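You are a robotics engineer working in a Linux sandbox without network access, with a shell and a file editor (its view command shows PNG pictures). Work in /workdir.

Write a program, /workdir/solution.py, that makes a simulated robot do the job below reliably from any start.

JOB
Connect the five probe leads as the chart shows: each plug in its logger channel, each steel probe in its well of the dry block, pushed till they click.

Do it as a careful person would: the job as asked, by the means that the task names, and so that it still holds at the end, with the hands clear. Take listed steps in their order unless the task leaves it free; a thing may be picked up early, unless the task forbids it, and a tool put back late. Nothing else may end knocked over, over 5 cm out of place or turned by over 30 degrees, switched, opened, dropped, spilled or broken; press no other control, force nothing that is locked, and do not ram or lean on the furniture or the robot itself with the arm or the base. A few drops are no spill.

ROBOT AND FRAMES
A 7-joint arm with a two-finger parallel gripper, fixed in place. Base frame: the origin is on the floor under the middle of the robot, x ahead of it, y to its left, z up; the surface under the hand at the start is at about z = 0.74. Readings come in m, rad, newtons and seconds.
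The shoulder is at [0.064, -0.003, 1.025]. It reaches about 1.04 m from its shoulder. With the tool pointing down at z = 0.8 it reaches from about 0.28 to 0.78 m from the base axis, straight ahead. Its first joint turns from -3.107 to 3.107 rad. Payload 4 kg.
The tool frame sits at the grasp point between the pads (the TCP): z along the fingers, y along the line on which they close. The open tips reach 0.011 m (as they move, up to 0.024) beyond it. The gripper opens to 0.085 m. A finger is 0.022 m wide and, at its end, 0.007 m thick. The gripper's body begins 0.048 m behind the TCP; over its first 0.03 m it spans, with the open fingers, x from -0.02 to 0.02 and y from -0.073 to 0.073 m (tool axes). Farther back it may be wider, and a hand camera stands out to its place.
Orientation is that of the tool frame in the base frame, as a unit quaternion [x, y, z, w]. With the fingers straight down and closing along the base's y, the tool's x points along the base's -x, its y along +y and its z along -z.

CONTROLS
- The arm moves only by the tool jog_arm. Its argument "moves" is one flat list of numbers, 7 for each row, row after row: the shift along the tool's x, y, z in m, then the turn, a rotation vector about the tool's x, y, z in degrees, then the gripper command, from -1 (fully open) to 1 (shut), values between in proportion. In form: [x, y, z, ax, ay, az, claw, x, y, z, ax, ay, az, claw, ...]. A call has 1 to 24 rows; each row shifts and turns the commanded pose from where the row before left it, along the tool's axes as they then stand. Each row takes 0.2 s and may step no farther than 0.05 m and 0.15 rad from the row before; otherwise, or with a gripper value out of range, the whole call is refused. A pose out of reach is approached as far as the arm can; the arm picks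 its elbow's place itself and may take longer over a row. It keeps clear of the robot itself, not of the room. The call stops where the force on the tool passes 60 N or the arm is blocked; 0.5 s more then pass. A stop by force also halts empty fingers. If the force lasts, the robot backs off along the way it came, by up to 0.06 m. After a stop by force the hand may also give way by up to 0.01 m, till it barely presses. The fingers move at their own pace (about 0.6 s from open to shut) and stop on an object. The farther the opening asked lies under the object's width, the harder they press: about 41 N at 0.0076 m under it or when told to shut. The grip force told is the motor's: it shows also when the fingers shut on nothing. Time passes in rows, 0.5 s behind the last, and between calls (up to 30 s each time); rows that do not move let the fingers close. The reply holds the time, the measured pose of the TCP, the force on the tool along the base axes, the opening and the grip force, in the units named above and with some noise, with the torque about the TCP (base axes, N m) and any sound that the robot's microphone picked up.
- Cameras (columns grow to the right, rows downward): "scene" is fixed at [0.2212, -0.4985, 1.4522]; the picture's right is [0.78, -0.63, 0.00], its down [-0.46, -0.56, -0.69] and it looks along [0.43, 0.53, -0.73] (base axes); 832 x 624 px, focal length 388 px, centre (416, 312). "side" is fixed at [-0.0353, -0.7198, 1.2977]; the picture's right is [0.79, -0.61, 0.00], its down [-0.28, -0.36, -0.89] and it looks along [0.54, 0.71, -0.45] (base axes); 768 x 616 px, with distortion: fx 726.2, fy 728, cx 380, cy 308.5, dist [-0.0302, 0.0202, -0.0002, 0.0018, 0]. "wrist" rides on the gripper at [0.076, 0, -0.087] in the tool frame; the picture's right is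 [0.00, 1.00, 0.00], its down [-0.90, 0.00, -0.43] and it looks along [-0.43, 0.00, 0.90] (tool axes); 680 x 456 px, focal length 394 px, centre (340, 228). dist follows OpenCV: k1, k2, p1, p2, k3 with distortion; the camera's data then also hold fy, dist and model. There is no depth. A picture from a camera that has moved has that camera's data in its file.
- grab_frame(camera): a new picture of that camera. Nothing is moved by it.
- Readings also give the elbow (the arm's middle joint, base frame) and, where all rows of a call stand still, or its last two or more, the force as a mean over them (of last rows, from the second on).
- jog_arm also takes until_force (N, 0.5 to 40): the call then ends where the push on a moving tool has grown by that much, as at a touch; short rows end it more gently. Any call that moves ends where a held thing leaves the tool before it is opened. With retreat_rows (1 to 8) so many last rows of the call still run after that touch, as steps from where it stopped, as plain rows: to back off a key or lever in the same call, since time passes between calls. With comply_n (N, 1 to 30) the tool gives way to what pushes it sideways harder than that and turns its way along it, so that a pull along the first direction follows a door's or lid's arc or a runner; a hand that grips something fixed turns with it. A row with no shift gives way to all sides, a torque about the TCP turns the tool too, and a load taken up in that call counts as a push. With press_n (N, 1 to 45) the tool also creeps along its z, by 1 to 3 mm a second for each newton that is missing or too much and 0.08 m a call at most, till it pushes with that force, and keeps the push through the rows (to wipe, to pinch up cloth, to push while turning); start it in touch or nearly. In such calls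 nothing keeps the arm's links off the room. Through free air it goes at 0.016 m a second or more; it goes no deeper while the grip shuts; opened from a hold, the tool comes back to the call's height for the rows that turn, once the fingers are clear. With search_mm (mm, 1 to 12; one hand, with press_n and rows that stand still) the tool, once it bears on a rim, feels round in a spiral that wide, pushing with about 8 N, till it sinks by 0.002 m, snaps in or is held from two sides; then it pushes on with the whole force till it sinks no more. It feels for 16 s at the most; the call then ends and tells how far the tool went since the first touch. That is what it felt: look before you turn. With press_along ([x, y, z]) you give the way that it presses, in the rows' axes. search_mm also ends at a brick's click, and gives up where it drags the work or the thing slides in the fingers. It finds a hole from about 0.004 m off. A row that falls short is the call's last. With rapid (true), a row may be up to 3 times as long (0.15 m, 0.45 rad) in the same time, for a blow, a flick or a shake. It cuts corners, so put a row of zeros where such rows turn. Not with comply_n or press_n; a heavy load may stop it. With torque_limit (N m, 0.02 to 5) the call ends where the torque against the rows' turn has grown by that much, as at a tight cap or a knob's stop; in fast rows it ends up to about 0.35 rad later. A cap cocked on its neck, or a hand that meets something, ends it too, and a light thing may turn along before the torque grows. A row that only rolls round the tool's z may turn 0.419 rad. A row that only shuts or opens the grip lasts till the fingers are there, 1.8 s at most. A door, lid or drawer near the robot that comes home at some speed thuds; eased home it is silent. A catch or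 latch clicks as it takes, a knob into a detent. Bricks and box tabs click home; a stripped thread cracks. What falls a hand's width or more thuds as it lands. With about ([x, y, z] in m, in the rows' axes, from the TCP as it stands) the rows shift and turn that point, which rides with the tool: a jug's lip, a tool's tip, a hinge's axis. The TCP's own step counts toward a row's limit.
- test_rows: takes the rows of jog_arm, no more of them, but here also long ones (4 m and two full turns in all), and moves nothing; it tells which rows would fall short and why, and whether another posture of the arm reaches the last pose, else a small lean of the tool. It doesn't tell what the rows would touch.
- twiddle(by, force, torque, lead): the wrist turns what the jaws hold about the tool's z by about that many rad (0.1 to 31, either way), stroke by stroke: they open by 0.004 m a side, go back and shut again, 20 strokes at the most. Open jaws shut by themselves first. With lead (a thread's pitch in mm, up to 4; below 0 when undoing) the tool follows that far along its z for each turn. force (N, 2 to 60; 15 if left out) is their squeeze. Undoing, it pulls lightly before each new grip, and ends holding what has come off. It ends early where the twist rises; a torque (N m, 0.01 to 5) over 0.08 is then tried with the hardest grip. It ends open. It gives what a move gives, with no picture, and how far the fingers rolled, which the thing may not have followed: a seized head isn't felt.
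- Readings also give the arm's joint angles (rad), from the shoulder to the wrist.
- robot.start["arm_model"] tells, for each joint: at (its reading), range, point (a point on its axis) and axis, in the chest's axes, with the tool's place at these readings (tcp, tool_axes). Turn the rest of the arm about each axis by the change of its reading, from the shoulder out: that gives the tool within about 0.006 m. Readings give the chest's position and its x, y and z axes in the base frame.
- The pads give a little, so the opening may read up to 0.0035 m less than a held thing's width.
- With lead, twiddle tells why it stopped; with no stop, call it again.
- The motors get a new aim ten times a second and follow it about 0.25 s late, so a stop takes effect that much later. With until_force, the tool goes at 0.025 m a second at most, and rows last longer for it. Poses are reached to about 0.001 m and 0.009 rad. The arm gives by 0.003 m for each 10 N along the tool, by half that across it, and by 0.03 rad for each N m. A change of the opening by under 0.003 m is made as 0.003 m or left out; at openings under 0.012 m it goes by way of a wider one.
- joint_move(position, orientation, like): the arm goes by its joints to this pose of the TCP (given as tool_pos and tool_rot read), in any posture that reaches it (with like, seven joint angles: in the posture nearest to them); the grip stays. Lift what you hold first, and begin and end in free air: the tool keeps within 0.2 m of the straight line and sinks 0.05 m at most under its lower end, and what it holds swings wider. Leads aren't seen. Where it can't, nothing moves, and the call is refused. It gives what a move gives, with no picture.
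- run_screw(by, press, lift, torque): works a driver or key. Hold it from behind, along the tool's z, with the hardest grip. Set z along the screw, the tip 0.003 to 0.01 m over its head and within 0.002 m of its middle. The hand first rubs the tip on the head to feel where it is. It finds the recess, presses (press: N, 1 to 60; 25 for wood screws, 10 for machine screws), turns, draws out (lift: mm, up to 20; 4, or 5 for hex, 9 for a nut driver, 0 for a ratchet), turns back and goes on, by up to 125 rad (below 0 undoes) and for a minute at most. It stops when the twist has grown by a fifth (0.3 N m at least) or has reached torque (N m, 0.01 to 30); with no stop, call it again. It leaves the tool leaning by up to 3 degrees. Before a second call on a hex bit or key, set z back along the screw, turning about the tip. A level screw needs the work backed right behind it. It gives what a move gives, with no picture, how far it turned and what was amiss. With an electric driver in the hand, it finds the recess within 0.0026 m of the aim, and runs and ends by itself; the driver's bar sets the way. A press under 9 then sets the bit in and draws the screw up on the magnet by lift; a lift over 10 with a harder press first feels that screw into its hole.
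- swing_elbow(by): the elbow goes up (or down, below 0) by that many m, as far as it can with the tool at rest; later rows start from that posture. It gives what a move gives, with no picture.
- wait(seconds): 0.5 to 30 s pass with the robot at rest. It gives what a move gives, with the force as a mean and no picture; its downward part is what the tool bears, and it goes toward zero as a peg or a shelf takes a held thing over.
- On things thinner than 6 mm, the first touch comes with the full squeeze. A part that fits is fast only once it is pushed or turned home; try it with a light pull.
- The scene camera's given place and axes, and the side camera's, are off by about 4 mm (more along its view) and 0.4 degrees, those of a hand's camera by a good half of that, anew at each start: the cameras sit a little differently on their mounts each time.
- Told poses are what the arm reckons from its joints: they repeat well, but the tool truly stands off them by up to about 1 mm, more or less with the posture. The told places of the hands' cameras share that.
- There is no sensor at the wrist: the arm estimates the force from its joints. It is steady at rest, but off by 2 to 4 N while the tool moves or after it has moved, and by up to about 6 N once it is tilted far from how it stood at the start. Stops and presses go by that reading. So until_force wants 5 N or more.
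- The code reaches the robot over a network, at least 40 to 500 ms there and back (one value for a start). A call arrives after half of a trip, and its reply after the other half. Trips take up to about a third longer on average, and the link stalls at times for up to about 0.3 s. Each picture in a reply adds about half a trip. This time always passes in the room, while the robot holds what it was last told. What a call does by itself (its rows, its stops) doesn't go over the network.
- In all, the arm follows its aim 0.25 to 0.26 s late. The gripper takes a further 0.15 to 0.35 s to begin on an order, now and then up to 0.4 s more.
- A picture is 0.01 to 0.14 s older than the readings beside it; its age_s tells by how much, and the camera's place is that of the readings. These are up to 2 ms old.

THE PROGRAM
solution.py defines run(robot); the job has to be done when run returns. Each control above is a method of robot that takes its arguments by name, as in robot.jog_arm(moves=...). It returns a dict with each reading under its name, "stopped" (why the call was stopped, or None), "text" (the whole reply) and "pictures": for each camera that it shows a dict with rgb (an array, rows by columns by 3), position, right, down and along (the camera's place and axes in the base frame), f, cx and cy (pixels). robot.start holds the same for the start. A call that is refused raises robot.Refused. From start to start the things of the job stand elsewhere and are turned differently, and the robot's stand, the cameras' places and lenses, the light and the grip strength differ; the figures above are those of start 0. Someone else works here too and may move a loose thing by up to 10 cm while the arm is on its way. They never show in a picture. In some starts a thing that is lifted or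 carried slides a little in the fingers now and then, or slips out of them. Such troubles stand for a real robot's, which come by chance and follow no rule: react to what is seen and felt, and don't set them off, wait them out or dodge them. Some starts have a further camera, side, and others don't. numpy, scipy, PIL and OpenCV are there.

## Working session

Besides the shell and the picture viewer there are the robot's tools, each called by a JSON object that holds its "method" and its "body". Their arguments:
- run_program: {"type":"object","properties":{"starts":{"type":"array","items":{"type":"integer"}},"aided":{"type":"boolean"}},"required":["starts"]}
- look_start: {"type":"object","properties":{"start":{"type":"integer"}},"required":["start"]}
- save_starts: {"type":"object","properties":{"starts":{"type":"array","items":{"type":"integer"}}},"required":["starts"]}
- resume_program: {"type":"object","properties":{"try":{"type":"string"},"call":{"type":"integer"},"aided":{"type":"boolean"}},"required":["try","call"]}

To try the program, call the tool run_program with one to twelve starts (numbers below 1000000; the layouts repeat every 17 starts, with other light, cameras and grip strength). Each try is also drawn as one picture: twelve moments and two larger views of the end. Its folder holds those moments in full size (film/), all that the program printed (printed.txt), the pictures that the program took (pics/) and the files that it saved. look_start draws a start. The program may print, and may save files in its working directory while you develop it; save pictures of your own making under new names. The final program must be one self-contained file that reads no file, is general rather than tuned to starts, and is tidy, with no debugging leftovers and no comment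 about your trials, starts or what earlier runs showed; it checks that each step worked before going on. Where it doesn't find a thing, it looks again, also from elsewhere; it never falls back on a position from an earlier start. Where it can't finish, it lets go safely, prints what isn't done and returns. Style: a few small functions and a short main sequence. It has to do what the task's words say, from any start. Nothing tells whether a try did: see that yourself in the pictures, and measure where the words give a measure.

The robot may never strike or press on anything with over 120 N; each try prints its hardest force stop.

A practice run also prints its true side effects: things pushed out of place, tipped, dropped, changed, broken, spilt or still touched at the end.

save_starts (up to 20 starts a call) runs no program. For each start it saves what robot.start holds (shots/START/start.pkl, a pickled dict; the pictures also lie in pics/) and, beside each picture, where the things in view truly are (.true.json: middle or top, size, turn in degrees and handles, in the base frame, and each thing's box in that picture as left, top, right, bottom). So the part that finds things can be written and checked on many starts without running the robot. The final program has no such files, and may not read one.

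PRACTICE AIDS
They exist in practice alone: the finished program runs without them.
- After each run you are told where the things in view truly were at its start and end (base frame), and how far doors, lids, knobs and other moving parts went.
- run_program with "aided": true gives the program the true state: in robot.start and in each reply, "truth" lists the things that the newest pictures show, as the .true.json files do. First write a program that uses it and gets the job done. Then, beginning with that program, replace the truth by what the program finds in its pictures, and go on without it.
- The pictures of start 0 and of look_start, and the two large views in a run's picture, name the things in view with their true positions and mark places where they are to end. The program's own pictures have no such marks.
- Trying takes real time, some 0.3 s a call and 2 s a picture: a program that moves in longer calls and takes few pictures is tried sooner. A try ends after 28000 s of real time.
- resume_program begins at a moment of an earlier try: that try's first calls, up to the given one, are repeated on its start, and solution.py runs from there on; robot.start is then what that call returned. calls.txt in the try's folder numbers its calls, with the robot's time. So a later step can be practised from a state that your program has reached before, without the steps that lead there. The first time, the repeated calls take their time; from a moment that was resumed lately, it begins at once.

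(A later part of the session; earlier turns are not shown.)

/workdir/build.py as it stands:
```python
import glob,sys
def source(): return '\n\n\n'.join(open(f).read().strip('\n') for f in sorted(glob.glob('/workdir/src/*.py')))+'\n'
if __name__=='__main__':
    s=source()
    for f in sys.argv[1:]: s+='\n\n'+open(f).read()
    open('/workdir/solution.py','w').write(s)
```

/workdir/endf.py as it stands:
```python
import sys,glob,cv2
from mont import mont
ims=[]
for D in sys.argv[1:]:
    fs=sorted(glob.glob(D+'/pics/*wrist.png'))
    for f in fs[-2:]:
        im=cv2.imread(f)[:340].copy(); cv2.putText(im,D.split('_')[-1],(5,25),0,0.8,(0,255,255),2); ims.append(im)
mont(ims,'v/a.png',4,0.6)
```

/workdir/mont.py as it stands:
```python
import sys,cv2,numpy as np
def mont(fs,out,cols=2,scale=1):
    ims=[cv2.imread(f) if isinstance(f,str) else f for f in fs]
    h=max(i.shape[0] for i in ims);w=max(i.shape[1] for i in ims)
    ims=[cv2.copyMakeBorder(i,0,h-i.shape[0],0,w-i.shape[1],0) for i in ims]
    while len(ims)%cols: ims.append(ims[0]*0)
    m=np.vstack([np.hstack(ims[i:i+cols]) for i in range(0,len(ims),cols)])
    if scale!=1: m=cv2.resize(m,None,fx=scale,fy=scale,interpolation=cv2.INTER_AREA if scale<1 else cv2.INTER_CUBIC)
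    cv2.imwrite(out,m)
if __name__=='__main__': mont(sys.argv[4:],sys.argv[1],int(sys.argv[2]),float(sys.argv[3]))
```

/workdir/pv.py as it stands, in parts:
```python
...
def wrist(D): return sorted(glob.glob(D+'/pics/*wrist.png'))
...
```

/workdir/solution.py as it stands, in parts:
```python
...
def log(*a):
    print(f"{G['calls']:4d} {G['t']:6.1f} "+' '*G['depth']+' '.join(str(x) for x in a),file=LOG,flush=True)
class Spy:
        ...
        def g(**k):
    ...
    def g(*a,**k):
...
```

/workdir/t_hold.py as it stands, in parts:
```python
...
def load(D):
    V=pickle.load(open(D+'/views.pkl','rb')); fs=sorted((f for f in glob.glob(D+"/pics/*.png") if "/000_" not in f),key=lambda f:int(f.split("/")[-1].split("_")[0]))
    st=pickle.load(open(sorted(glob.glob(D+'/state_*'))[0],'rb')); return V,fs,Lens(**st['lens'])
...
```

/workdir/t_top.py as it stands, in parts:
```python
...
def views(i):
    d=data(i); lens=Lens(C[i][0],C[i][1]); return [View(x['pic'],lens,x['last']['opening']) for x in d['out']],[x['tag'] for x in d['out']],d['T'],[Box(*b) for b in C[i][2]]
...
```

{"method": "run_program", "body": {"starts": [4,10,12,14], "aided": true}}

```text
start 4: the program ran to its end; ended at 1538 s after 691 calls; force stops 0; side effects: none; picture: runs/038_start4/film.png
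truly, at the start (base frame, m): red lead middle [0.494, 0.196, 0.743]; red plug middle [0.363, 0.193, 0.747], turned -80.0 degrees; red probe middle [0.355, 0.151, 0.747], turned -80.0 degrees; yellow lead middle [0.502, -0.364, 0.743]; yellow plug middle [0.371, -0.357, 0.747], turned -84.0 degrees; yellow probe middle [0.36, -0.399, 0.747], turned -84.0 degrees; green lead middle [0.602, 0.412, 0.743]; green plug middle [0.471, 0.405, 0.747], turned -78.0 degrees; green probe middle [0.464, 0.363, 0.747], turned -78.0 degrees; blue lead middle [0.656, -0.466, 0.743]; blue plug middle [0.528, -0.44, 0.747], turned -93.0 degrees; blue probe middle [0.511, -0.48, 0.747], turned -93.0 degrees; white lead middle [0.456, 0.345, 0.743]; white plug middle [0.33, 0.31, 0.747], turned -66.0 degrees; white probe middle [0.333, 0.268, 0.747], turned -66.0 degrees; probe logger middle [0.511, 0.057, 0.783], turned -83.0 degrees
truly, at the end (base frame, m): red lead middle [0.365, -0.018, 0.763]; red plug middle [0.437, 0.128, 0.782], turned -83.0 degrees; red probe middle [0.433, -0.177, 0.782], turned 85.0 degrees; yellow lead middle [0.333, -0.001, 0.755]; yellow plug middle [0.441, 0.088, 0.782], turned 98.0 degrees; yellow probe middle [0.44, -0.097, 0.782], turned 85.0 degrees; green lead middle [0.365, -0.097, 0.762]; green plug middle [0.447, 0.049, 0.782], turned -83.0 degrees; green probe middle [0.428, -0.257, 0.782], turned 85.0 degrees; blue lead middle [0.329, -0.06, 0.771]; blue plug middle [0.451, 0.009, 0.782], turned -83.0 degrees; blue probe middle [0.437, -0.137, 0.782], turned 85.0 degrees; white lead middle [0.337, -0.118, 0.758]; white plug middle [0.456, -0.031, 0.782], turned 97.0 degrees; white probe middle [0.431, -0.217, 0.782], turned 85.0 degrees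; dry block middle [0.484, -0.181, 0.791], turned -94.0 degrees
pushed together white
pushed together blue
Trying again: the fingers did not get down to the blue lead.
Trying again: the fingers did not get down to the blue lead.
All five leads are connected.
 calls 691 pics 162 t 1537.9 real 2158 cpu 69

start 10: the program ran to its end; ended at 1678 s after 696 calls; force stops 0; side effects: none; picture: runs/038_start10/film.png
truly, at the start (base frame, m): red lead middle [0.506, 0.207, 0.743]; red plug middle [0.38, 0.175, 0.747], turned -67.0 degrees; red probe middle [0.381, 0.132, 0.747], turned -67.0 degrees; yellow lead middle [0.478, -0.385, 0.743]; yellow plug middle [0.368, -0.315, 0.747], turned -114.0 degrees; yellow probe middle [0.338, -0.345, 0.747], turned -114.0 degrees; green lead middle [0.469, 0.423, 0.743]; green plug middle [0.34, 0.405, 0.747], turned -73.0 degrees; green probe middle [0.337, 0.362, 0.747], turned -73.0 degrees; blue lead middle [0.628, -0.457, 0.743]; blue plug middle [0.507, -0.408, 0.748], turned -103.0 degrees; blue probe middle [0.483, -0.443, 0.747], turned -103.0 degrees; white lead middle [0.628, 0.33, 0.743]; white plug middle [0.498, 0.322, 0.747], turned -78.0 degrees; white probe middle [0.492, 0.28, 0.747], turned -78.0 degrees; probe logger middle [0.496, 0.056, 0.783], turned -92.0 degrees
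truly, at the end (base frame, m): red lead middle [0.364, -0.004, 0.758]; red plug middle [0.435, 0.138, 0.782], turned -93.0 degrees; red probe middle [0.445, -0.175, 0.782], turned 74.0 degrees; yellow lead middle [0.343, 0.009, 0.77]; yellow plug middle [0.433, 0.098, 0.782], turned 89.0 degrees; yellow probe middle [0.466, -0.098, 0.782], turned 74.0 degrees; green lead middle [0.332, -0.087, 0.77]; green plug middle [0.431, 0.058, 0.782], turned 88.0 degrees; green probe middle [0.422, -0.252, 0.782], turned 75.0 degrees; blue lead middle [0.332, -0.062, 0.759]; blue plug middle [0.43, 0.018, 0.782], turned -90.0 degrees; blue probe middle [0.456, -0.136, 0.782], turned 74.0 degrees; white lead middle [0.327, -0.109, 0.764]; white plug middle [0.428, -0.021, 0.782], turned -92.0 degrees; white probe middle [0.434, -0.213, 0.782], turned 74.0 degrees; probe logger middle [0.497, 0.056, 0.783], turned -92.0 degrees
pushed together white
pushed together green
Trying again: the fingers did not get down to the green lead.
Trying again: the fingers did not get down to the white lead.
Trying again: the fingers did not get down to the white lead.
All five leads are connected.
 calls 696 pics 164 t 1678.0 real 2133 cpu 74

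start 12: the program ran to its end; ended at 1875 s after 921 calls; force stops 0; side effects: none; picture: runs/038_start12/film.png
truly, at the start (base frame, m): red lead middle [0.278, 0.539, 0.745]; red plug middle [0.235, 0.45, 0.747], turned -49.0 degrees; red probe middle [0.25, 0.41, 0.747], turned -49.0 degrees; yellow lead middle [0.662, 0.154, 0.743]; yellow plug middle [0.541, 0.105, 0.747], turned -60.0 degrees; yellow probe middle [0.547, 0.063, 0.747], turned -60.0 degrees; green lead middle [0.21, 0.749, 0.743]; green plug middle [0.112, 0.663, 0.747], turned -39.0 degrees; green probe middle [0.133, 0.625, 0.747], turned -39.0 degrees; blue lead middle [0.744, 0.183, 0.744]; blue plug middle [0.643, 0.103, 0.747], turned -47.0 degrees; blue probe middle [0.662, 0.061, 0.747], turned -42.0 degrees; white lead middle [0.38, 0.713, 0.743]; white plug middle [0.255, 0.676, 0.747], turned -64.0 degrees; white probe middle [0.259, 0.633, 0.747], turned -64.0 degrees; probe logger middle [0.383, 0.436, 0.783], turned -46.0 degrees
truly, at the end (base frame, m): red lead middle [0.324, 0.272, 0.755]; red plug middle [0.28, 0.448, 0.782], turned 135.0 degrees; red probe middle [0.51, 0.248, 0.782], turned 136.0 degrees; yellow lead middle [0.301, 0.287, 0.76]; yellow plug middle [0.308, 0.419, 0.782], turned 135.0 degrees; yellow probe middle [0.453, 0.304, 0.782], turned 136.0 degrees; green lead middle [0.389, 0.221, 0.77]; green plug middle [0.336, 0.39, 0.782], turned 135.0 degrees; green probe middle [0.568, 0.193, 0.782], turned 136.0 degrees; blue lead middle [0.347, 0.233, 0.755]; blue plug middle [0.364, 0.361, 0.782], turned 135.0 degrees; blue probe middle [0.482, 0.276, 0.782], turned 136.0 degrees; white lead middle [0.395, 0.202, 0.759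]; white plug middle [0.391, 0.332, 0.782], turned -46.0 degrees; white probe middle [0.539, 0.221, 0.782], turned 136.0 degrees; probe logger middle [0.383, 0.436, 0.783], turned -46.0 degrees
pushed together blue
pushed together green
Trying again: the red plug has slid too far in the fingers.
Trying again: the fingers did not get down to the green lead.
Trying again: the fingers did not get down to the yellow lead.
Trying again: the fingers did not get down to the green lead.
Trying again: the fingers did not get down to the yellow lead.
Trying again: the fingers did not get down to the green lead.
Trying again: the fingers did not get down to the blue lead.
Trying again: the fingers did not get down to the yellow lead.
Trying again: the fingers did not get down to the green lead.
All five leads are connected.
 calls 921 pics 221 t 1874.6 real 2411 cpu 102

start 14: the program ran to its end; ended at 1344 s after 657 calls; force stops 0; side effects: none; picture: runs/038_start14/film.png
truly, at the start (base frame, m): red lead middle [0.621, 0.209, 0.743]; red plug middle [0.491, 0.23, 0.747], turned -90.0 degrees; red probe middle [0.476, 0.19, 0.747], turned -90.0 degrees; yellow lead middle [0.688, -0.367, 0.743]; yellow plug middle [0.563, -0.328, 0.747], turned -98.0 degrees; yellow probe middle [0.542, -0.366, 0.747], turned -98.0 degrees; green lead middle [0.678, 0.343, 0.743]; green plug middle [0.55, 0.386, 0.747], turned -102.0 degrees; green probe middle [0.537, 0.348, 0.747], turned -97.0 degrees; blue lead middle [0.555, -0.269, 0.794]; blue plug middle [0.449, -0.275, 0.747], turned -74.0 degrees; blue probe middle [0.445, -0.318, 0.747], turned -74.0 degrees; white lead middle [0.73, 0.273, 0.744]; white plug middle [0.619, 0.296, 0.747],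 turned -83.0 degrees; white probe middle [0.571, 0.264, 0.747], turned -90.0 degrees; probe logger middle [0.573, 0.053, 0.783], turned -87.0 degrees
truly, at the end (base frame, m): red lead middle [0.442, -0.035, 0.76]; red plug middle [0.503, 0.129, 0.782], turned 94.0 degrees; red probe middle [0.566, -0.179, 0.782], turned 89.0 degrees; yellow lead middle [0.43, -0.016, 0.757]; yellow plug middle [0.505, 0.089, 0.782], turned 94.0 degrees; yellow probe middle [0.567, -0.099, 0.782], turned 89.0 degrees; green lead middle [0.499, -0.118, 0.768]; green plug middle [0.506, 0.049, 0.781], turned -90.0 degrees; green probe middle [0.564, -0.259, 0.782], turned 88.0 degrees; blue lead middle [0.428, -0.061, 0.764]; blue plug middle [0.509, 0.009, 0.782], turned 95.0 degrees; blue probe middle [0.566, -0.139, 0.782], turned 89.0 degrees; white lead middle [0.432, -0.136, 0.759]; white plug middle [0.512, -0.031, 0.782], turned 94.0 degrees; white probe middle [0.565, -0.219, 0.782], turned 89.0 degrees; probe logger middle [0.573, 0.053, 0.783], turned -87.0 degrees
pushed together white
pushed together blue
Trying again: the fingers did not get down to the white lead.
All five leads are connected.
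 calls 657 pics 151 t 1344.4 real 2123 cpu 67
```

```bash
cd /workdir; python3 - <<'E'
import re,pickle,numpy as np
D='runs/038_start12'; L=open(D+'/log.txt').read().split('\n'); V={v['n']:v for v in pickle.load(open(D+'/views.pkl','rb'))}
last=None; g=None
for i,l in enumerate(L):
    m=re.search(r'view (\d+)',l)
    if m: last=int(m.group(1))
    if 'look_closely ->' in l: g=(last,l,i)
    if '!! take' in l or ' take ->' in l:
        c=re.search(r'E\((\w+)',g[1]).group(1); T=V[g[0]]['truth']
        P=[np.array(T[f'{c} {k}']['centre'])[:2]-(0.015*np.array([np.cos(np.radians(T[f'{c} {k}']['yaw']-90)),np.sin(np.radians(T[f'{c} {k}']['yaw']-90))]) if k=='probe' else 0) for k in('plug','probe')]
        gap=np.linalg.norm(P[0]-P[1])*1000
        if gap<60 or '!!' in l: print(g[0],c,'gap %.0f'%gap,'FAIL' if '!!' in l else 'ok',re.search(r'P\(.*',g[1]).group(0)[:90],'calls',int(l.split()[0])-int(g[1].split()[0]))
E
```

```text
24 red gap 40 ok P([0.2724 0.4249 0.7663] y-2.42 t0.14 r0.00) direct=True c3.10) calls 5
61 white gap 40 ok P([0.2784 0.6418 0.7663] y-2.71 t0.14 r0.00) direct=True c0.00) calls 6
85 green gap 15 FAIL P([0.1174 0.6778 0.768 ] y-2.32 t0.00 r0.00) direct=False c10.18) calls 6
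94 yellow gap 17 FAIL P([0.5635 0.098  0.768 ] y-2.54 t0.00 r0.00) direct=False c10.22) calls 5
103 green gap 15 FAIL P([0.0963 0.6556 0.7694] y-2.35 t-0.15 r0.00) direct=False c11.86) calls 4
111 yellow gap 16 FAIL P([0.5517 0.0609 0.768 ] y-2.57 t0.00 r0.00) direct=False c11.09) calls 6
119 green gap 17 FAIL P([0.1368 0.6638 0.768 ] y-2.38 t0.00 r0.00) direct=False c11.44) calls 7
128 blue gap 15 FAIL P([0.6616 0.1026 0.768 ] y-2.49 t0.00 r0.00) direct=False c10.31) calls 5
136 blue gap 28 ok P([0.6573 0.0959 0.7663] y-2.45 t0.14 r0.00) direct=True c2.96) calls 5
160 yellow gap 18 FAIL P([0.5768 0.079  0.7693] y-2.51 t0.14 r0.00) direct=False c15.02) calls 7
168 yellow gap 39 ok P([0.547  0.1071 0.7663] y-2.64 t0.14 r0.00) direct=True c2.00) calls 6
191 green gap 20 FAIL P([0.1302 0.6591 0.7693] y0.78 t0.14 r0.00) direct=False c13.50) calls 7
199 green gap 40 ok P([0.0951 0.6873 0.768 ] y-2.43 t0.00 r0.00) direct=False c8.34) calls 6
```

```bash
cd /workdir && python3 build.py && cp solution.py sol039_final.py && cp -r src v/src039 && md5sum solution.py && diff sol036_final.py solution.py; awk 'length>125 {print NR": "$0}' solution.py; grep -c "pickle\|truth\|open(" solution.py
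```

```text
6bc4d804c1d86f2bf3a0945d86aa6cc9  solution.py
455c455
<     fitting = near & (radii > 0.0036) & ~np.isin(patches, patches[radii > 0.016])
---
>     fitting = near & (radii > 0.0036) & ~np.isin(patches, patches[radii > 0.018])
459c459
<         middle = seeds[flat_distance(seeds, seeds[0]) < 0.011].mean(axis=0)
---
>         middles = [seeds[flat_distance(seeds, seeds[0]) < reach].mean(axis=0) for reach in (0.011, 0.003)]
461,462c461,462
<         contrast, yaw = max((outline_contrast(view, mask, middle, yaw), yaw) for yaw in np.arange(12) * np.pi / 12)
<         guesses.append(End(colour, middle, yaw, contrast))
---
>         guesses.append(max((End(colour, middle, yaw, outline_contrast(view, mask, middle, yaw))
>                             for middle in middles for yaw in np.arange(12) * np.pi / 12), key=lambda end: end.quality))
751c751
<     def open_to(self, width):
---
>     def open_to(self, width, **options):
753c753
<         self.jog([np.zeros(6)])
---
>         self.jog([np.zeros(6)], **options)
1030,1031c1030,1031
< def plan_grasp(arm, bench, views, end):
<     """The best way to take the end, or None. Places where a grasp has failed count against it.
---
> def plan_grasp(arm, bench, views, end, facing=None):
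>     """The best way to take the end, or None; if facing is given, with the hand that way round.
1033c1033,1034
<     Where a cable lies beside the end, the fingertips stay above that cable and the end is moved to a free place first.
---
>     Places where a grasp has failed count against it. Where a cable lies beside the end, the fingertips stay above
>     that cable and the end is moved to a free place first.
1036a1038
>     turns = [turn for turn in (0, np.pi) if facing is None or np.cos(end.yaw + turn - facing) > 0]
1038c1040
<             crowding(bench, views, end), (0, np.pi), (GRIP_TILT, 0.25, 0.36, 0.48, 0, -0.15, -0.3, -0.45),
---
>             crowding(bench, views, end), turns, (GRIP_TILT, 0.25, 0.36, 0.48, 0, -0.15, -0.3, -0.45),
1069c1071
<     ahead = 0
---
>     ahead, first_yaw = 0, grasp.pose.yaw
1075c1077,1079
<         anew = end and flat_distance(end.middle, grasp.end.middle) < 0.03 and plan_grasp(arm, bench, [view], end)
---
>         turned_round = np.cos(grasp.pose.yaw - first_yaw) < 0
>         anew = (end and flat_distance(end.middle, grasp.end.middle) < 0.03
>                 and plan_grasp(arm, bench, [view], end, grasp.pose.yaw if turned_round else None))
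1092a1097,1103
> def roll_aside(arm, bench):
>     """Opens the fingers wider under a light push, which rolls away a second end that one of them has come down on."""
>     if arm.pose.place[2] < TABLE + 0.045 and bench.clearance(arm.pose.from_tool(hand_points(0.055))).min() > 0.002:
>         arm.open_to(0.055, press_n=6)
>     arm.go(arm.pose.shifted(0.05 * UP))
> 
> 
1102a1114
>         roll_aside(arm, bench)
0
```

{"method": "run_program", "body": {"starts": [90,91,92,93,94,95,96,97,98,99,100,101]}}

```text
start 90: the program ran to its end; ended at 1089 s after 542 calls; force stops 0; side effects: none; picture: runs/039_start90/film.png
truly, at the start (base frame, m): red lead middle [0.457, 0.202, 0.743]; red plug middle [0.346, 0.162, 0.747], turned -83.0 degrees; red probe middle [0.335, 0.121, 0.747], turned -83.0 degrees; yellow lead middle [0.459, -0.244, 0.744]; yellow plug middle [0.351, -0.165, 0.747], turned -107.0 degrees; yellow probe middle [0.325, -0.198, 0.747], turned -107.0 degrees; green lead middle [0.451, 0.41, 0.743]; green plug middle [0.326, 0.373, 0.747], turned -64.0 degrees; green probe middle [0.329, 0.33, 0.747], turned -64.0 degrees; blue lead middle [0.452, -0.309, 0.743]; blue plug middle [0.324, -0.334, 0.747], turned -70.0 degrees; blue probe middle [0.323, -0.377, 0.747], turned -70.0 degrees; white lead middle [0.672, 0.304, 0.743]; white plug middle [0.557, 0.366, 0.747], turned -109.0 degrees; white probe middle [0.53, 0.333, 0.747], turned -109.0 degrees; probe logger middle [0.526, 0.095, 0.783], turned -94.0 degrees
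truly, at the end (base frame, m): red lead middle [0.38, 0.029, 0.756]; red plug middle [0.466, 0.179, 0.782], turned 86.0 degrees; red probe middle [0.474, -0.13, 0.782], turned 90.0 degrees; yellow lead middle [0.358, 0.063, 0.771]; yellow plug middle [0.463, 0.139, 0.782], turned -94.0 degrees; yellow probe middle [0.474, -0.05, 0.782], turned 90.0 degrees; green lead middle [0.39, -0.049, 0.78]; green plug middle [0.46, 0.099, 0.782], turned -94.0 degrees; green probe middle [0.475, -0.21, 0.782], turned 90.0 degrees; blue lead middle [0.35, -0.015, 0.76]; blue plug middle [0.457, 0.059, 0.782], turned 87.0 degrees; blue probe middle [0.474, -0.09, 0.782], turned 90.0 degrees; white lead middle [0.362, -0.076, 0.764]; white plug middle [0.454, 0.02, 0.782], turned -93.0 degrees; white probe middle [0.475, -0.17, 0.782], turned 90.0 degrees; dry block middle [0.525, -0.13, 0.791], turned -90.0 degrees
All five leads are connected.

start 91: the program ran to its end; ended at 1233 s after 601 calls; force stops 0; side effects: none; picture: runs/039_start91/film.png
truly, at the start (base frame, m): red lead middle [0.349, 0.428, 0.743]; red plug middle [0.272, 0.346, 0.747], turned -63.0 degrees; red probe middle [0.277, 0.303, 0.747], turned -63.0 degrees; yellow lead middle [0.704, 0.061, 0.743]; yellow plug middle [0.595, -0.012, 0.747], turned -48.0 degrees; yellow probe middle [0.61, -0.052, 0.747], turned -48.0 degrees; green lead middle [0.354, 0.631, 0.744]; green plug middle [0.222, 0.628, 0.747], turned -82.0 degrees; green probe middle [0.216, 0.59, 0.747], turned -80.0 degrees; blue lead middle [0.914, 0.072, 0.743]; blue plug middle [0.788, 0.036, 0.747], turned -65.0 degrees; blue probe middle [0.791, -0.007, 0.747], turned -65.0 degrees; white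 lead middle [0.312, 0.547, 0.743]; white plug middle [0.204, 0.472, 0.747], turned -44.0 degrees; white probe middle [0.222, 0.433, 0.747], turned -44.0 degrees; probe logger middle [0.455, 0.364, 0.783], turned -44.0 degrees
truly, at the end (base frame, m): red lead middle [0.345, 0.19, 0.757]; red plug middle [0.353, 0.372, 0.781], turned -42.0 degrees; red probe middle [0.517, 0.121, 0.782], turned -54.0 degrees; yellow lead middle [0.323, 0.203, 0.762]; yellow plug middle [0.381, 0.345, 0.782], turned -46.0 degrees; yellow probe middle [0.469, 0.185, 0.782], turned 127.0 degrees; green lead middle [0.407, 0.129, 0.767]; green plug middle [0.41, 0.317, 0.782], turned 137.0 degrees; green probe middle [0.564, 0.057, 0.782], turned 126.0 degrees; blue lead middle [0.37, 0.159, 0.761]; blue plug middle [0.439, 0.29, 0.782], turned 136.0 degrees; blue probe middle [0.493, 0.153, 0.782], turned 126.0 degrees; white lead middle [0.413, 0.121, 0.764]; white plug middle [0.467, 0.262, 0.782], turned 135.0 degrees; white probe middle [0.54, 0.089, 0.782], turned 126.0 degrees; probe logger middle [0.456, 0.364, 0.783], turned -44.0 degrees
All five leads are connected.

start 92: the program ran to its end; ended at 1226 s after 549 calls; force stops 0; side effects: none; picture: runs/039_start92/film.png
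truly, at the start (base frame, m): red lead middle [0.29, 0.645, 0.743]; red plug middle [0.185, 0.579, 0.747], turned -56.0 degrees; red probe middle [0.194, 0.537, 0.747], turned -56.0 degrees; yellow lead middle [0.555, 0.178, 0.743]; yellow plug middle [0.424, 0.153, 0.747], turned -59.0 degrees; yellow probe middle [0.432, 0.111, 0.747], turned -59.0 degrees; green lead middle [0.129, 0.653, 0.743]; green plug middle [0.002, 0.621, 0.747], turned -67.0 degrees; green probe middle [0.004, 0.578, 0.747], turned -67.0 degrees; blue lead middle [0.691, 0.144, 0.743]; blue plug middle [0.596, 0.055, 0.747], turned -38.0 degrees; blue probe middle [0.618, 0.018, 0.747], turned -38.0 degrees; white lead middle [0.173, 0.606, 0.744]; white plug middle [0.09, 0.525, 0.747], turned -62.0 degrees; white probe middle [0.095, 0.483, 0.747], turned -62.0 degrees; probe logger middle [0.288, 0.43, 0.783], turned -19.0 degrees
truly, at the end (base frame, m): red lead middle [0.266, 0.254, 0.77]; red plug middle [0.191, 0.395, 0.782], turned 161.0 degrees; red probe middle [0.453, 0.259, 0.782], turned 130.0 degrees; yellow lead middle [0.245, 0.257, 0.772]; yellow plug middle [0.228, 0.381, 0.782], turned -21.0 degrees; yellow probe middle [0.401, 0.32, 0.782], turned 131.0 degrees; green lead middle [0.327, 0.251, 0.773]; green plug middle [0.267, 0.368, 0.782], turned 161.0 degrees; green probe middle [0.505, 0.199, 0.782], turned -49.0 degrees; blue lead middle [0.295, 0.218, 0.772]; blue plug middle [0.304, 0.354, 0.782], turned 161.0 degrees; blue probe middle [0.426, 0.29, 0.782], turned -49.0 degrees; white lead middle [0.358, 0.181, 0.759]; white plug middle [0.342, 0.342, 0.782], turned 160.0 degrees; white probe middle [0.479, 0.229, 0.782], turned 131.0 degrees; probe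 logger middle [0.288, 0.43, 0.783], turned -19.0 degrees
All five leads are connected.

start 93: the program ran to its end; ended at 1183 s after 528 calls; force stops 0; side effects: none; picture: runs/039_start93/film.png
truly, at the start (base frame, m): red lead middle [0.318, 0.445, 0.744]; red plug middle [0.223, 0.366, 0.747], turned -56.0 degrees; red probe middle [0.233, 0.324, 0.747], turned -56.0 degrees; yellow lead middle [0.779, 0.13, 0.743]; yellow plug middle [0.669, 0.059, 0.747], turned -49.0 degrees; yellow probe middle [0.684, 0.019, 0.747], turned -49.0 degrees; green lead middle [0.289, 0.706, 0.743]; green plug middle [0.175, 0.643, 0.747], turned -52.0 degrees; green probe middle [0.188, 0.602, 0.747], turned -52.0 degrees; blue lead middle [0.737, 0.017, 0.743]; blue plug middle [0.655, -0.087, 0.747], turned -7.0 degrees; blue probe middle [0.693, -0.107, 0.747], turned -7.0 degrees; white lead middle [0.325, 0.524, 0.743]; white plug middle [0.196, 0.5, 0.747], turned -70.0 degrees; white probe middle [0.195, 0.457, 0.747], turned -70.0 degrees; dry block middle [0.57, 0.164, 0.791], turned -67.0 degrees
truly, at the end (base frame, m): red lead middle [0.343, 0.183, 0.757]; red plug middle [0.295, 0.331, 0.782], turned 143.0 degrees; red probe middle [0.524, 0.146, 0.782], turned 112.0 degrees; yellow lead middle [0.334, 0.202, 0.765]; yellow plug middle [0.326, 0.307, 0.782], turned 143.0 degrees; yellow probe middle [0.494, 0.219, 0.782], turned 112.0 degrees; green lead middle [0.377, 0.129, 0.774]; green plug middle [0.358, 0.282, 0.782], turned -38.0 degrees; green probe middle [0.555, 0.071, 0.782], turned 112.0 degrees; blue lead middle [0.368, 0.132, 0.757]; blue plug middle [0.389, 0.257, 0.782], turned -39.0 degrees; blue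 probe middle [0.508, 0.182, 0.782], turned 112.0 degrees; white lead middle [0.374, 0.114, 0.764]; white plug middle [0.421, 0.234, 0.782], turned -38.0 degrees; white probe middle [0.538, 0.108, 0.782], turned 112.0 degrees; dry block middle [0.571, 0.164, 0.791], turned -68.0 degrees
All five leads are connected.

start 94: the program ran to its end; ended at 1242 s after 589 calls; force stops 0; side effects: none; picture: runs/039_start94/film.png
truly, at the start (base frame, m): red lead middle [0.212, 0.521, 0.743]; red plug middle [0.183, 0.397, 0.747], turned -12.0 degrees; red probe middle [0.219, 0.374, 0.747], turned -12.0 degrees; yellow lead middle [0.582, 0.214, 0.743]; yellow plug middle [0.467, 0.147, 0.747], turned -32.0 degrees; yellow probe middle [0.493, 0.112, 0.747], turned -32.0 degrees; green lead middle [0.119, 0.722, 0.743]; green plug middle [0.034, 0.623, 0.747], turned -32.0 degrees; green probe middle [0.06, 0.589, 0.747], turned -32.0 degrees; blue lead middle [0.761, 0.225, 0.743]; blue plug middle [0.676, 0.126, 0.747], turned -32.0 degrees; blue probe middle [0.702, 0.092, 0.747], turned -32.0 degrees; white lead middle [0.317, 0.744, 0.743]; white plug middle [0.194, 0.702, 0.747], turned -62.0 degrees; white probe middle [0.199, 0.659, 0.747], turned -62.0 degrees; probe logger middle [0.352, 0.494, 0.783], turned -44.0 degrees
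truly, at the end (base frame, m): red lead middle [0.296, 0.348, 0.762]; red plug middle [0.248, 0.502, 0.782], turned -44.0 degrees; red probe middle [0.461, 0.275, 0.782], turned 126.0 degrees; yellow lead middle [0.282, 0.395, 0.756]; yellow plug middle [0.278, 0.475, 0.782], turned 135.0 degrees; yellow probe middle [0.414, 0.34, 0.782], turned 126.0 degrees; green lead middle [0.356, 0.291, 0.783]; green plug middle [0.306, 0.447, 0.782], turned 136.0 degrees; green probe middle [0.509, 0.211, 0.782], turned 126.0 degrees; blue lead middle [0.297, 0.288, 0.762]; blue plug middle [0.335, 0.419, 0.782], turned 137.0 degrees; blue probe middle [0.437, 0.307, 0.782], turned 126.0 degrees; white lead middle [0.353, 0.295, 0.773]; white plug middle [0.363, 0.392, 0.782], turned 134.0 degrees; white probe middle [0.485, 0.243, 0.782], turned 126.0 degrees; dry block middle [0.502, 0.305, 0.791], turned -54.0 degrees
All five leads are connected.

start 95: the program ran to its end; ended at 1115 s after 543 calls; force stops 0; side effects: none; picture: runs/039_start95/film.png
truly, at the start (base frame, m): red lead middle [0.506, 0.207, 0.743]; red plug middle [0.38, 0.175, 0.747], turned -67.0 degrees; red probe middle [0.381, 0.132, 0.747], turned -67.0 degrees; yellow lead middle [0.478, -0.385, 0.743]; yellow plug middle [0.368, -0.315, 0.747], turned -114.0 degrees; yellow probe middle [0.338, -0.345, 0.747], turned -114.0 degrees; green lead middle [0.469, 0.423, 0.743]; green plug middle [0.34, 0.405, 0.747], turned -73.0 degrees; green probe middle [0.337, 0.362, 0.747], turned -73.0 degrees; blue lead middle [0.628, -0.457, 0.743]; blue plug middle [0.507, -0.408, 0.748], turned -103.0 degrees; blue probe middle [0.483, -0.443, 0.747], turned -103.0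 degrees; white lead middle [0.628, 0.33, 0.743]; white plug middle [0.498, 0.322, 0.747], turned -78.0 degrees; white probe middle [0.492, 0.28, 0.747], turned -78.0 degrees; probe logger middle [0.496, 0.056, 0.783], turned -92.0 degrees
truly, at the end (base frame, m): red lead middle [0.361, -0.005, 0.759]; red plug middle [0.433, 0.138, 0.782], turned -93.0 degrees; red probe middle [0.445, -0.175, 0.782], turned 74.0 degrees; yellow lead middle [0.343, 0.01, 0.768]; yellow plug middle [0.433, 0.098, 0.782], turned 88.0 degrees; yellow probe middle [0.466, -0.098, 0.782], turned 74.0 degrees; green lead middle [0.355, -0.084, 0.764]; green plug middle [0.431, 0.058, 0.782], turned -92.0 degrees; green probe middle [0.424, -0.252, 0.782], turned 74.0 degrees; blue lead middle [0.333, -0.044, 0.764]; blue plug middle [0.429, 0.019, 0.782], turned -92.0 degrees; blue probe middle [0.456, -0.136, 0.782], turned 74.0 degrees; white lead middle [0.327, -0.108, 0.758]; white plug middle [0.428, -0.022, 0.782], turned -91.0 degrees; white probe middle [0.433, -0.213, 0.782], turned 74.0 degrees; dry block middle [0.493, -0.188, 0.791], turned -106.0 degrees
All five leads are connected.

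start 96: the program ran to its end; ended at 1729 s after 707 calls; force stops 0; side effects: none; picture: runs/039_start96/film.png
truly, at the start (base frame, m): red lead middle [0.83, 0.245, 0.743]; red plug middle [0.709, 0.288, 0.747], turned -107.0 degrees; red probe middle [0.683, 0.254, 0.747], turned -107.0 degrees; yellow lead middle [0.797, -0.293, 0.743]; yellow plug middle [0.669, -0.268, 0.747], turned -92.0 degrees; yellow probe middle [0.652, -0.307, 0.747], turned -92.0 degrees; green lead middle [0.771, 0.435, 0.744]; green plug middle [0.644, 0.464, 0.747], turned -94.0 degrees; green probe middle [0.625, 0.425, 0.747], turned -94.0 degrees; blue lead middle [0.575, -0.259, 0.743]; blue plug middle [0.459, -0.23, 0.747], turned -54.0 degrees; blue probe middle [0.471, -0.271, 0.747], turned -54.0 degrees; white lead middle [0.691, 0.404, 0.743]; white plug middle [0.562, 0.38, 0.747], turned -70.0 degrees; white probe middle [0.562, 0.337, 0.747], turned -70.0 degrees; dry block middle [0.666, -0.137, 0.791], turned -83.0 degrees
truly, at the end (base frame, m): red lead middle [0.513, 0.006, 0.783]; red plug middle [0.576, 0.163, 0.782], turned -88.0 degrees; red probe middle [0.615, -0.143, 0.782], turned 97.0 degrees; yellow lead middle [0.486, 0.017, 0.761]; yellow plug middle [0.579, 0.122, 0.782], turned 96.0 degrees; yellow probe middle [0.607, -0.063, 0.782], turned 97.0 degrees; green lead middle [0.518, -0.075, 0.77]; green plug middle [0.583, 0.083, 0.782], turned 96.0 degrees; green probe middle [0.626, -0.222, 0.782], turned 97.0 degrees; blue lead middle [0.498, -0.056, 0.753]; blue plug middle [0.587, 0.043, 0.782], turned -85.0 degrees; blue probe middle [0.612, -0.103, 0.782], turned 97.0 degrees; white lead middle [0.502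, -0.111, 0.756]; white plug middle [0.591, 0.003, 0.782], turned 96.0 degrees; white probe middle [0.62, -0.182, 0.782], turned 96.0 degrees; dry block middle [0.666, -0.137, 0.791], turned -83.0 degrees
Trying again: the arm did not get through (stopped in row 4: the held thing left the tool; the commanded pose is now the measured one).
Trying again: the arm did not get through (stopped in row 4: the held thing left the tool; the commanded pose is now the measured one).
Trying again: the white probe has slid too far in the fingers.
All five leads are connected.

start 97: the program ran to its end; ended at 1479 s after 617 calls; force stops 0; side effects: none; picture: runs/039_start97/film.png
truly, at the start (base frame, m): red lead middle [0.278, 0.539, 0.745]; red plug middle [0.235, 0.45, 0.747], turned -49.0 degrees; red probe middle [0.25, 0.41, 0.747], turned -49.0 degrees; yellow lead middle [0.662, 0.154, 0.743]; yellow plug middle [0.541, 0.105, 0.747], turned -60.0 degrees; yellow probe middle [0.547, 0.063, 0.747], turned -60.0 degrees; green lead middle [0.21, 0.749, 0.743]; green plug middle [0.112, 0.663, 0.747], turned -39.0 degrees; green probe middle [0.133, 0.625, 0.747], turned -39.0 degrees; blue lead middle [0.744, 0.183, 0.744]; blue plug middle [0.643, 0.103, 0.747], turned -47.0 degrees; blue probe middle [0.662, 0.061, 0.747], turned -42.0 degrees; white lead middle [0.38, 0.713, 0.743]; white plug middle [0.255, 0.676, 0.747], turned -64.0 degrees; white probe middle [0.259, 0.633, 0.747], turned -64.0 degrees; probe logger middle [0.383, 0.436, 0.783], turned -46.0 degrees
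truly, at the end (base frame, m): red lead middle [0.328, 0.27, 0.756]; red plug middle [0.28, 0.448, 0.782], turned -46.0 degrees; red probe middle [0.51, 0.248, 0.782], turned 136.0 degrees; yellow lead middle [0.302, 0.284, 0.76]; yellow plug middle [0.308, 0.419, 0.782], turned 134.0 degrees; yellow probe middle [0.452, 0.303, 0.782], turned 136.0 degrees; green lead middle [0.398, 0.239, 0.768]; green plug middle [0.336, 0.391, 0.782], turned -46.0 degrees; green probe middle [0.567, 0.192, 0.782], turned 136.0 degrees; blue lead middle [0.349, 0.233, 0.757]; blue plug middle [0.363, 0.362, 0.782], turned 134.0 degrees; blue probe middle [0.482, 0.276, 0.782], turned 136.0 degrees; white lead middle [0.395, 0.197, 0.76]; white plug middle [0.391, 0.332, 0.782], turned 136.0 degrees; white probe middle [0.539, 0.221, 0.782], turned 136.0 degrees; probe logger middle [0.383, 0.436, 0.783], turned -46.0 degrees
Trying again: the fingers did not get down to the white lead.
Trying again: the fingers did not get down to the yellow lead.
All five leads are connected.

start 98: the program ran to its end; ended at 1155 s after 563 calls; force stops 0; side effects: none; picture: runs/039_start98/film.png
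truly, at the start (base frame, m): red lead middle [0.473, 0.13, 0.743]; red plug middle [0.349, 0.092, 0.747], turned -65.0 degrees; red probe middle [0.352, 0.049, 0.747], turned -65.0 degrees; yellow lead middle [0.457, -0.282, 0.812]; yellow plug middle [0.379, -0.28, 0.747], turned -79.0 degrees; yellow probe middle [0.372, -0.322, 0.747], turned -79.0 degrees; green lead middle [0.487, 0.33, 0.743]; green plug middle [0.359, 0.355, 0.747], turned -92.0 degrees; green probe middle [0.342, 0.316, 0.747], turned -92.0 degrees; blue lead middle [0.48, -0.4, 0.743]; blue plug middle [0.351, -0.38, 0.747], turned -90.0 degrees; blue probe middle [0.336, -0.42, 0.747], turned -90.0 degrees; white lead middle [0.472, 0.197, 0.743]; white plug middle [0.366, 0.218, 0.747], turned -125.0 degrees; white probe middle [0.331, 0.194, 0.747], turned -125.0 degrees; probe logger middle [0.484, -0.004, 0.783], turned -87.0 degrees
truly, at the end (base frame, m): red lead middle [0.353, -0.097, 0.757]; red plug middle [0.414, 0.072, 0.782], turned 93.0 degrees; red probe middle [0.464, -0.237, 0.782], turned -80.0 degrees; yellow lead middle [0.346, -0.081, 0.762]; yellow plug middle [0.416, 0.033, 0.782], turned 91.0 degrees; yellow probe middle [0.45, -0.158, 0.782], turned 99.0 degrees; green lead middle [0.354, -0.169, 0.769]; green plug middle [0.418, -0.007, 0.782], turned 93.0 degrees; green probe middle [0.476, -0.316, 0.782], turned 99.0 degrees; blue lead middle [0.315, -0.153, 0.756]; blue plug middle [0.42, -0.047, 0.782], turned 93.0 degrees; blue probe middle [0.457, -0.197, 0.782], turned -80.0 degrees; white lead middle [0.366, -0.204, 0.769]; white plug middle [0.422, -0.087, 0.782], turned 92.0 degrees; white probe middle [0.47, -0.276, 0.782], turned 99.0 degrees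; dry block middle [0.513, -0.229, 0.791], turned -81.0 degrees
All five leads are connected.

start 99: the program ran to its end; ended at 1242 s after 574 calls; force stops 0; side effects: none; picture: runs/039_start99/film.png
truly, at the start (base frame, m): red lead middle [0.621, 0.209, 0.743]; red plug middle [0.491, 0.23, 0.747], turned -90.0 degrees; red probe middle [0.476, 0.19, 0.747], turned -90.0 degrees; yellow lead middle [0.688, -0.367, 0.743]; yellow plug middle [0.563, -0.328, 0.747], turned -98.0 degrees; yellow probe middle [0.542, -0.366, 0.747], turned -98.0 degrees; green lead middle [0.678, 0.343, 0.743]; green plug middle [0.55, 0.386, 0.747], turned -102.0 degrees; green probe middle [0.537, 0.348, 0.747], turned -97.0 degrees; blue lead middle [0.555, -0.269, 0.794]; blue plug middle [0.449, -0.275, 0.747], turned -74.0 degrees; blue probe middle [0.445, -0.318, 0.747], turned -74.0 degrees; white lead middle [0.73, 0.273, 0.744]; white plug middle [0.619, 0.296, 0.747], turned -83.0 degrees; white probe middle [0.571, 0.264, 0.747], turned -90.0 degrees; probe logger middle [0.573, 0.053, 0.783], turned -87.0 degrees
truly, at the end (base frame, m): red lead middle [0.434, -0.035, 0.762]; red plug middle [0.503, 0.129, 0.782], turned 94.0 degrees; red probe middle [0.564, -0.177, 0.782], turned 87.0 degrees; yellow lead middle [0.433, -0.011, 0.762]; yellow plug middle [0.504, 0.089, 0.782], turned -87.0 degrees; yellow probe middle [0.567, -0.097, 0.782], turned 87.0 degrees; green lead middle [0.457, -0.102, 0.772]; green plug middle [0.508, 0.049, 0.782], turned -87.0 degrees; green probe middle [0.561, -0.257, 0.782], turned 87.0 degrees; blue lead middle [0.459, -0.099, 0.765]; blue plug middle [0.51, 0.009, 0.782], turned -53.0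 degrees; blue probe middle [0.566, -0.137, 0.782], turned -93.0 degrees; white lead middle [0.431, -0.135, 0.761]; white plug middle [0.512, -0.031, 0.782], turned -87.0 degrees; white probe middle [0.562, -0.217, 0.782], turned 87.0 degrees; dry block middle [0.614, -0.179, 0.791], turned -92.0 degrees
All five leads are connected.

start 100: the program ran to its end; ended at 1133 s after 530 calls; force stops 0; side effects: none; picture: runs/039_start100/film.png
truly, at the start (base frame, m): red lead middle [0.499, 0.142, 0.804]; red plug middle [0.432, 0.206, 0.747], turned -118.0 degrees; red probe middle [0.4, 0.177, 0.747], turned -118.0 degrees; yellow lead middle [0.496, -0.314, 0.743]; yellow plug middle [0.363, -0.319, 0.747], turned -74.0 degrees; yellow probe middle [0.36, -0.362, 0.747], turned -74.0 degrees; green lead middle [0.615, 0.397, 0.743]; green plug middle [0.484, 0.398, 0.747], turned -82.0 degrees; green probe middle [0.475, 0.356, 0.747], turned -82.0 degrees; blue lead middle [0.644, -0.461, 0.743]; blue plug middle [0.527, -0.403, 0.747], turned -108.0 degrees; blue probe middle [0.5, -0.437, 0.747], turned -108.0 degrees; white lead middle [0.624, 0.26, 0.743]; white plug middle [0.499, 0.296, 0.747], turned -97.0 degrees; white probe middle [0.479, 0.258, 0.747], turned -97.0 degrees; dry block middle [0.468, -0.178, 0.791], turned -97.0 degrees
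truly, at the end (base frame, m): red lead middle [0.355, -0.01, 0.758]; red plug middle [0.449, 0.131, 0.781], turned 96.0 degrees; red probe middle [0.419, -0.172, 0.782], turned 82.0 degrees; yellow lead middle [0.33, 0.012, 0.758]; yellow plug middle [0.452, 0.092, 0.782], turned 95.0 degrees; yellow probe middle [0.428, -0.093, 0.782], turned 83.0 degrees; green lead middle [0.359, -0.09, 0.776]; green plug middle [0.455, 0.052, 0.782], turned 94.0 degrees; green probe middle [0.409, -0.251, 0.782], turned 83.0 degrees; blue lead middle [0.326, -0.059, 0.762]; blue plug middle [0.457, 0.012, 0.782], turned 94.0 degrees; blue probe middle [0.423, -0.133, 0.782], turned 84.0 degrees; white lead middle [0.339, -0.108, 0.76]; white plug middle [0.46, -0.028, 0.782], turned -85.0 degrees; white probe middle [0.414, -0.212, 0.782], turned 83.0 degrees; probe logger middle [0.52, 0.056, 0.783], turned -86.0 degrees
All five leads are connected.

start 101: the program ran to its end; ended at 1252 s after 640 calls; force stops 0; side effects: none; picture: runs/039_start101/film.png
truly, at the start (base frame, m): red lead middle [0.261, 0.533, 0.797]; red plug middle [0.208, 0.463, 0.747], turned -38.0 degrees; red probe middle [0.231, 0.426, 0.747], turned -38.0 degrees; yellow lead middle [0.632, 0.267, 0.743]; yellow plug middle [0.54, 0.172, 0.747], turned -30.0 degrees; yellow probe middle [0.567, 0.139, 0.747], turned -30.0 degrees; green lead middle [0.279, 0.803, 0.743]; green plug middle [0.149, 0.787, 0.747], turned -74.0 degrees; green probe middle [0.145, 0.744, 0.747], turned -74.0 degrees; blue lead middle [0.761, 0.11, 0.743]; blue plug middle [0.635, 0.075, 0.747], turned -66.0 degrees; blue probe middle [0.638, 0.032, 0.747], turned -66.0 degrees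; white lead middle [0.265, 0.635, 0.743]; white plug middle [0.156, 0.563, 0.747], turned -48.0 degrees; white probe middle [0.172, 0.523, 0.747], turned -48.0 degrees; dry block middle [0.519, 0.339, 0.791], turned -39.0 degrees
truly, at the end (base frame, m): red lead middle [0.322, 0.348, 0.774]; red plug middle [0.242, 0.489, 0.782], turned -41.0 degrees; red probe middle [0.487, 0.301, 0.782], turned 129.0 degrees; yellow lead middle [0.317, 0.311, 0.767]; yellow plug middle [0.272, 0.463, 0.782], turned 139.0 degrees; yellow probe middle [0.426, 0.352, 0.782], turned -39.0 degrees; green lead middle [0.362, 0.266, 0.771]; green plug middle [0.302, 0.436, 0.782], turned 140.0 degrees; green probe middle [0.549, 0.25, 0.782], turned 141.0 degrees; blue lead middle [0.361, 0.256, 0.765]; blue plug middle [0.332, 0.41, 0.782], turned 139.0 degrees; blue probe middle [0.456, 0.326, 0.782], turned -39.0 degrees; white lead middle [0.366, 0.249, 0.756]; white plug middle [0.362, 0.384, 0.782], turned 139.0 degrees; white probe middle [0.518, 0.275, 0.782], turned 140.0 degrees; probe logger middle [0.345, 0.486, 0.783], turned -41.0 degrees
Trying again: the arm did not get through (stopped in row 4: the held thing left the tool; the commanded pose is now the measured one).
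All five leads are connected.
```

```bash
cd /workdir; md5sum solution.py runs/039_start90/solution.py sol039_final.py; python3 endf.py runs/039_start9? runs/039_start10? && python3 - <<'E'
import cv2,glob,numpy as np
from mont import mont
ims=[]
for s in (99,101):
    fs=sorted(glob.glob(f'runs/039_start{s}/pics/*wrist.png'))[-2:]
    for f in fs:
        im=cv2.resize(cv2.imread(f)[10:270,130:560],None,fx=1.6,fy=1.6,interpolation=cv2.INTER_CUBIC); cv2.putText(im,str(s),(5,25),0,0.8,(0,255,255),2); ims.append(im)
mont(ims,'v/b.png',2,1)
E
```

```text
6bc4d804c1d86f2bf3a0945d86aa6cc9  solution.py
6bc4d804c1d86f2bf3a0945d86aa6cc9  runs/039_start90/solution.py
6bc4d804c1d86f2bf3a0945d86aa6cc9  sol039_final.py
```

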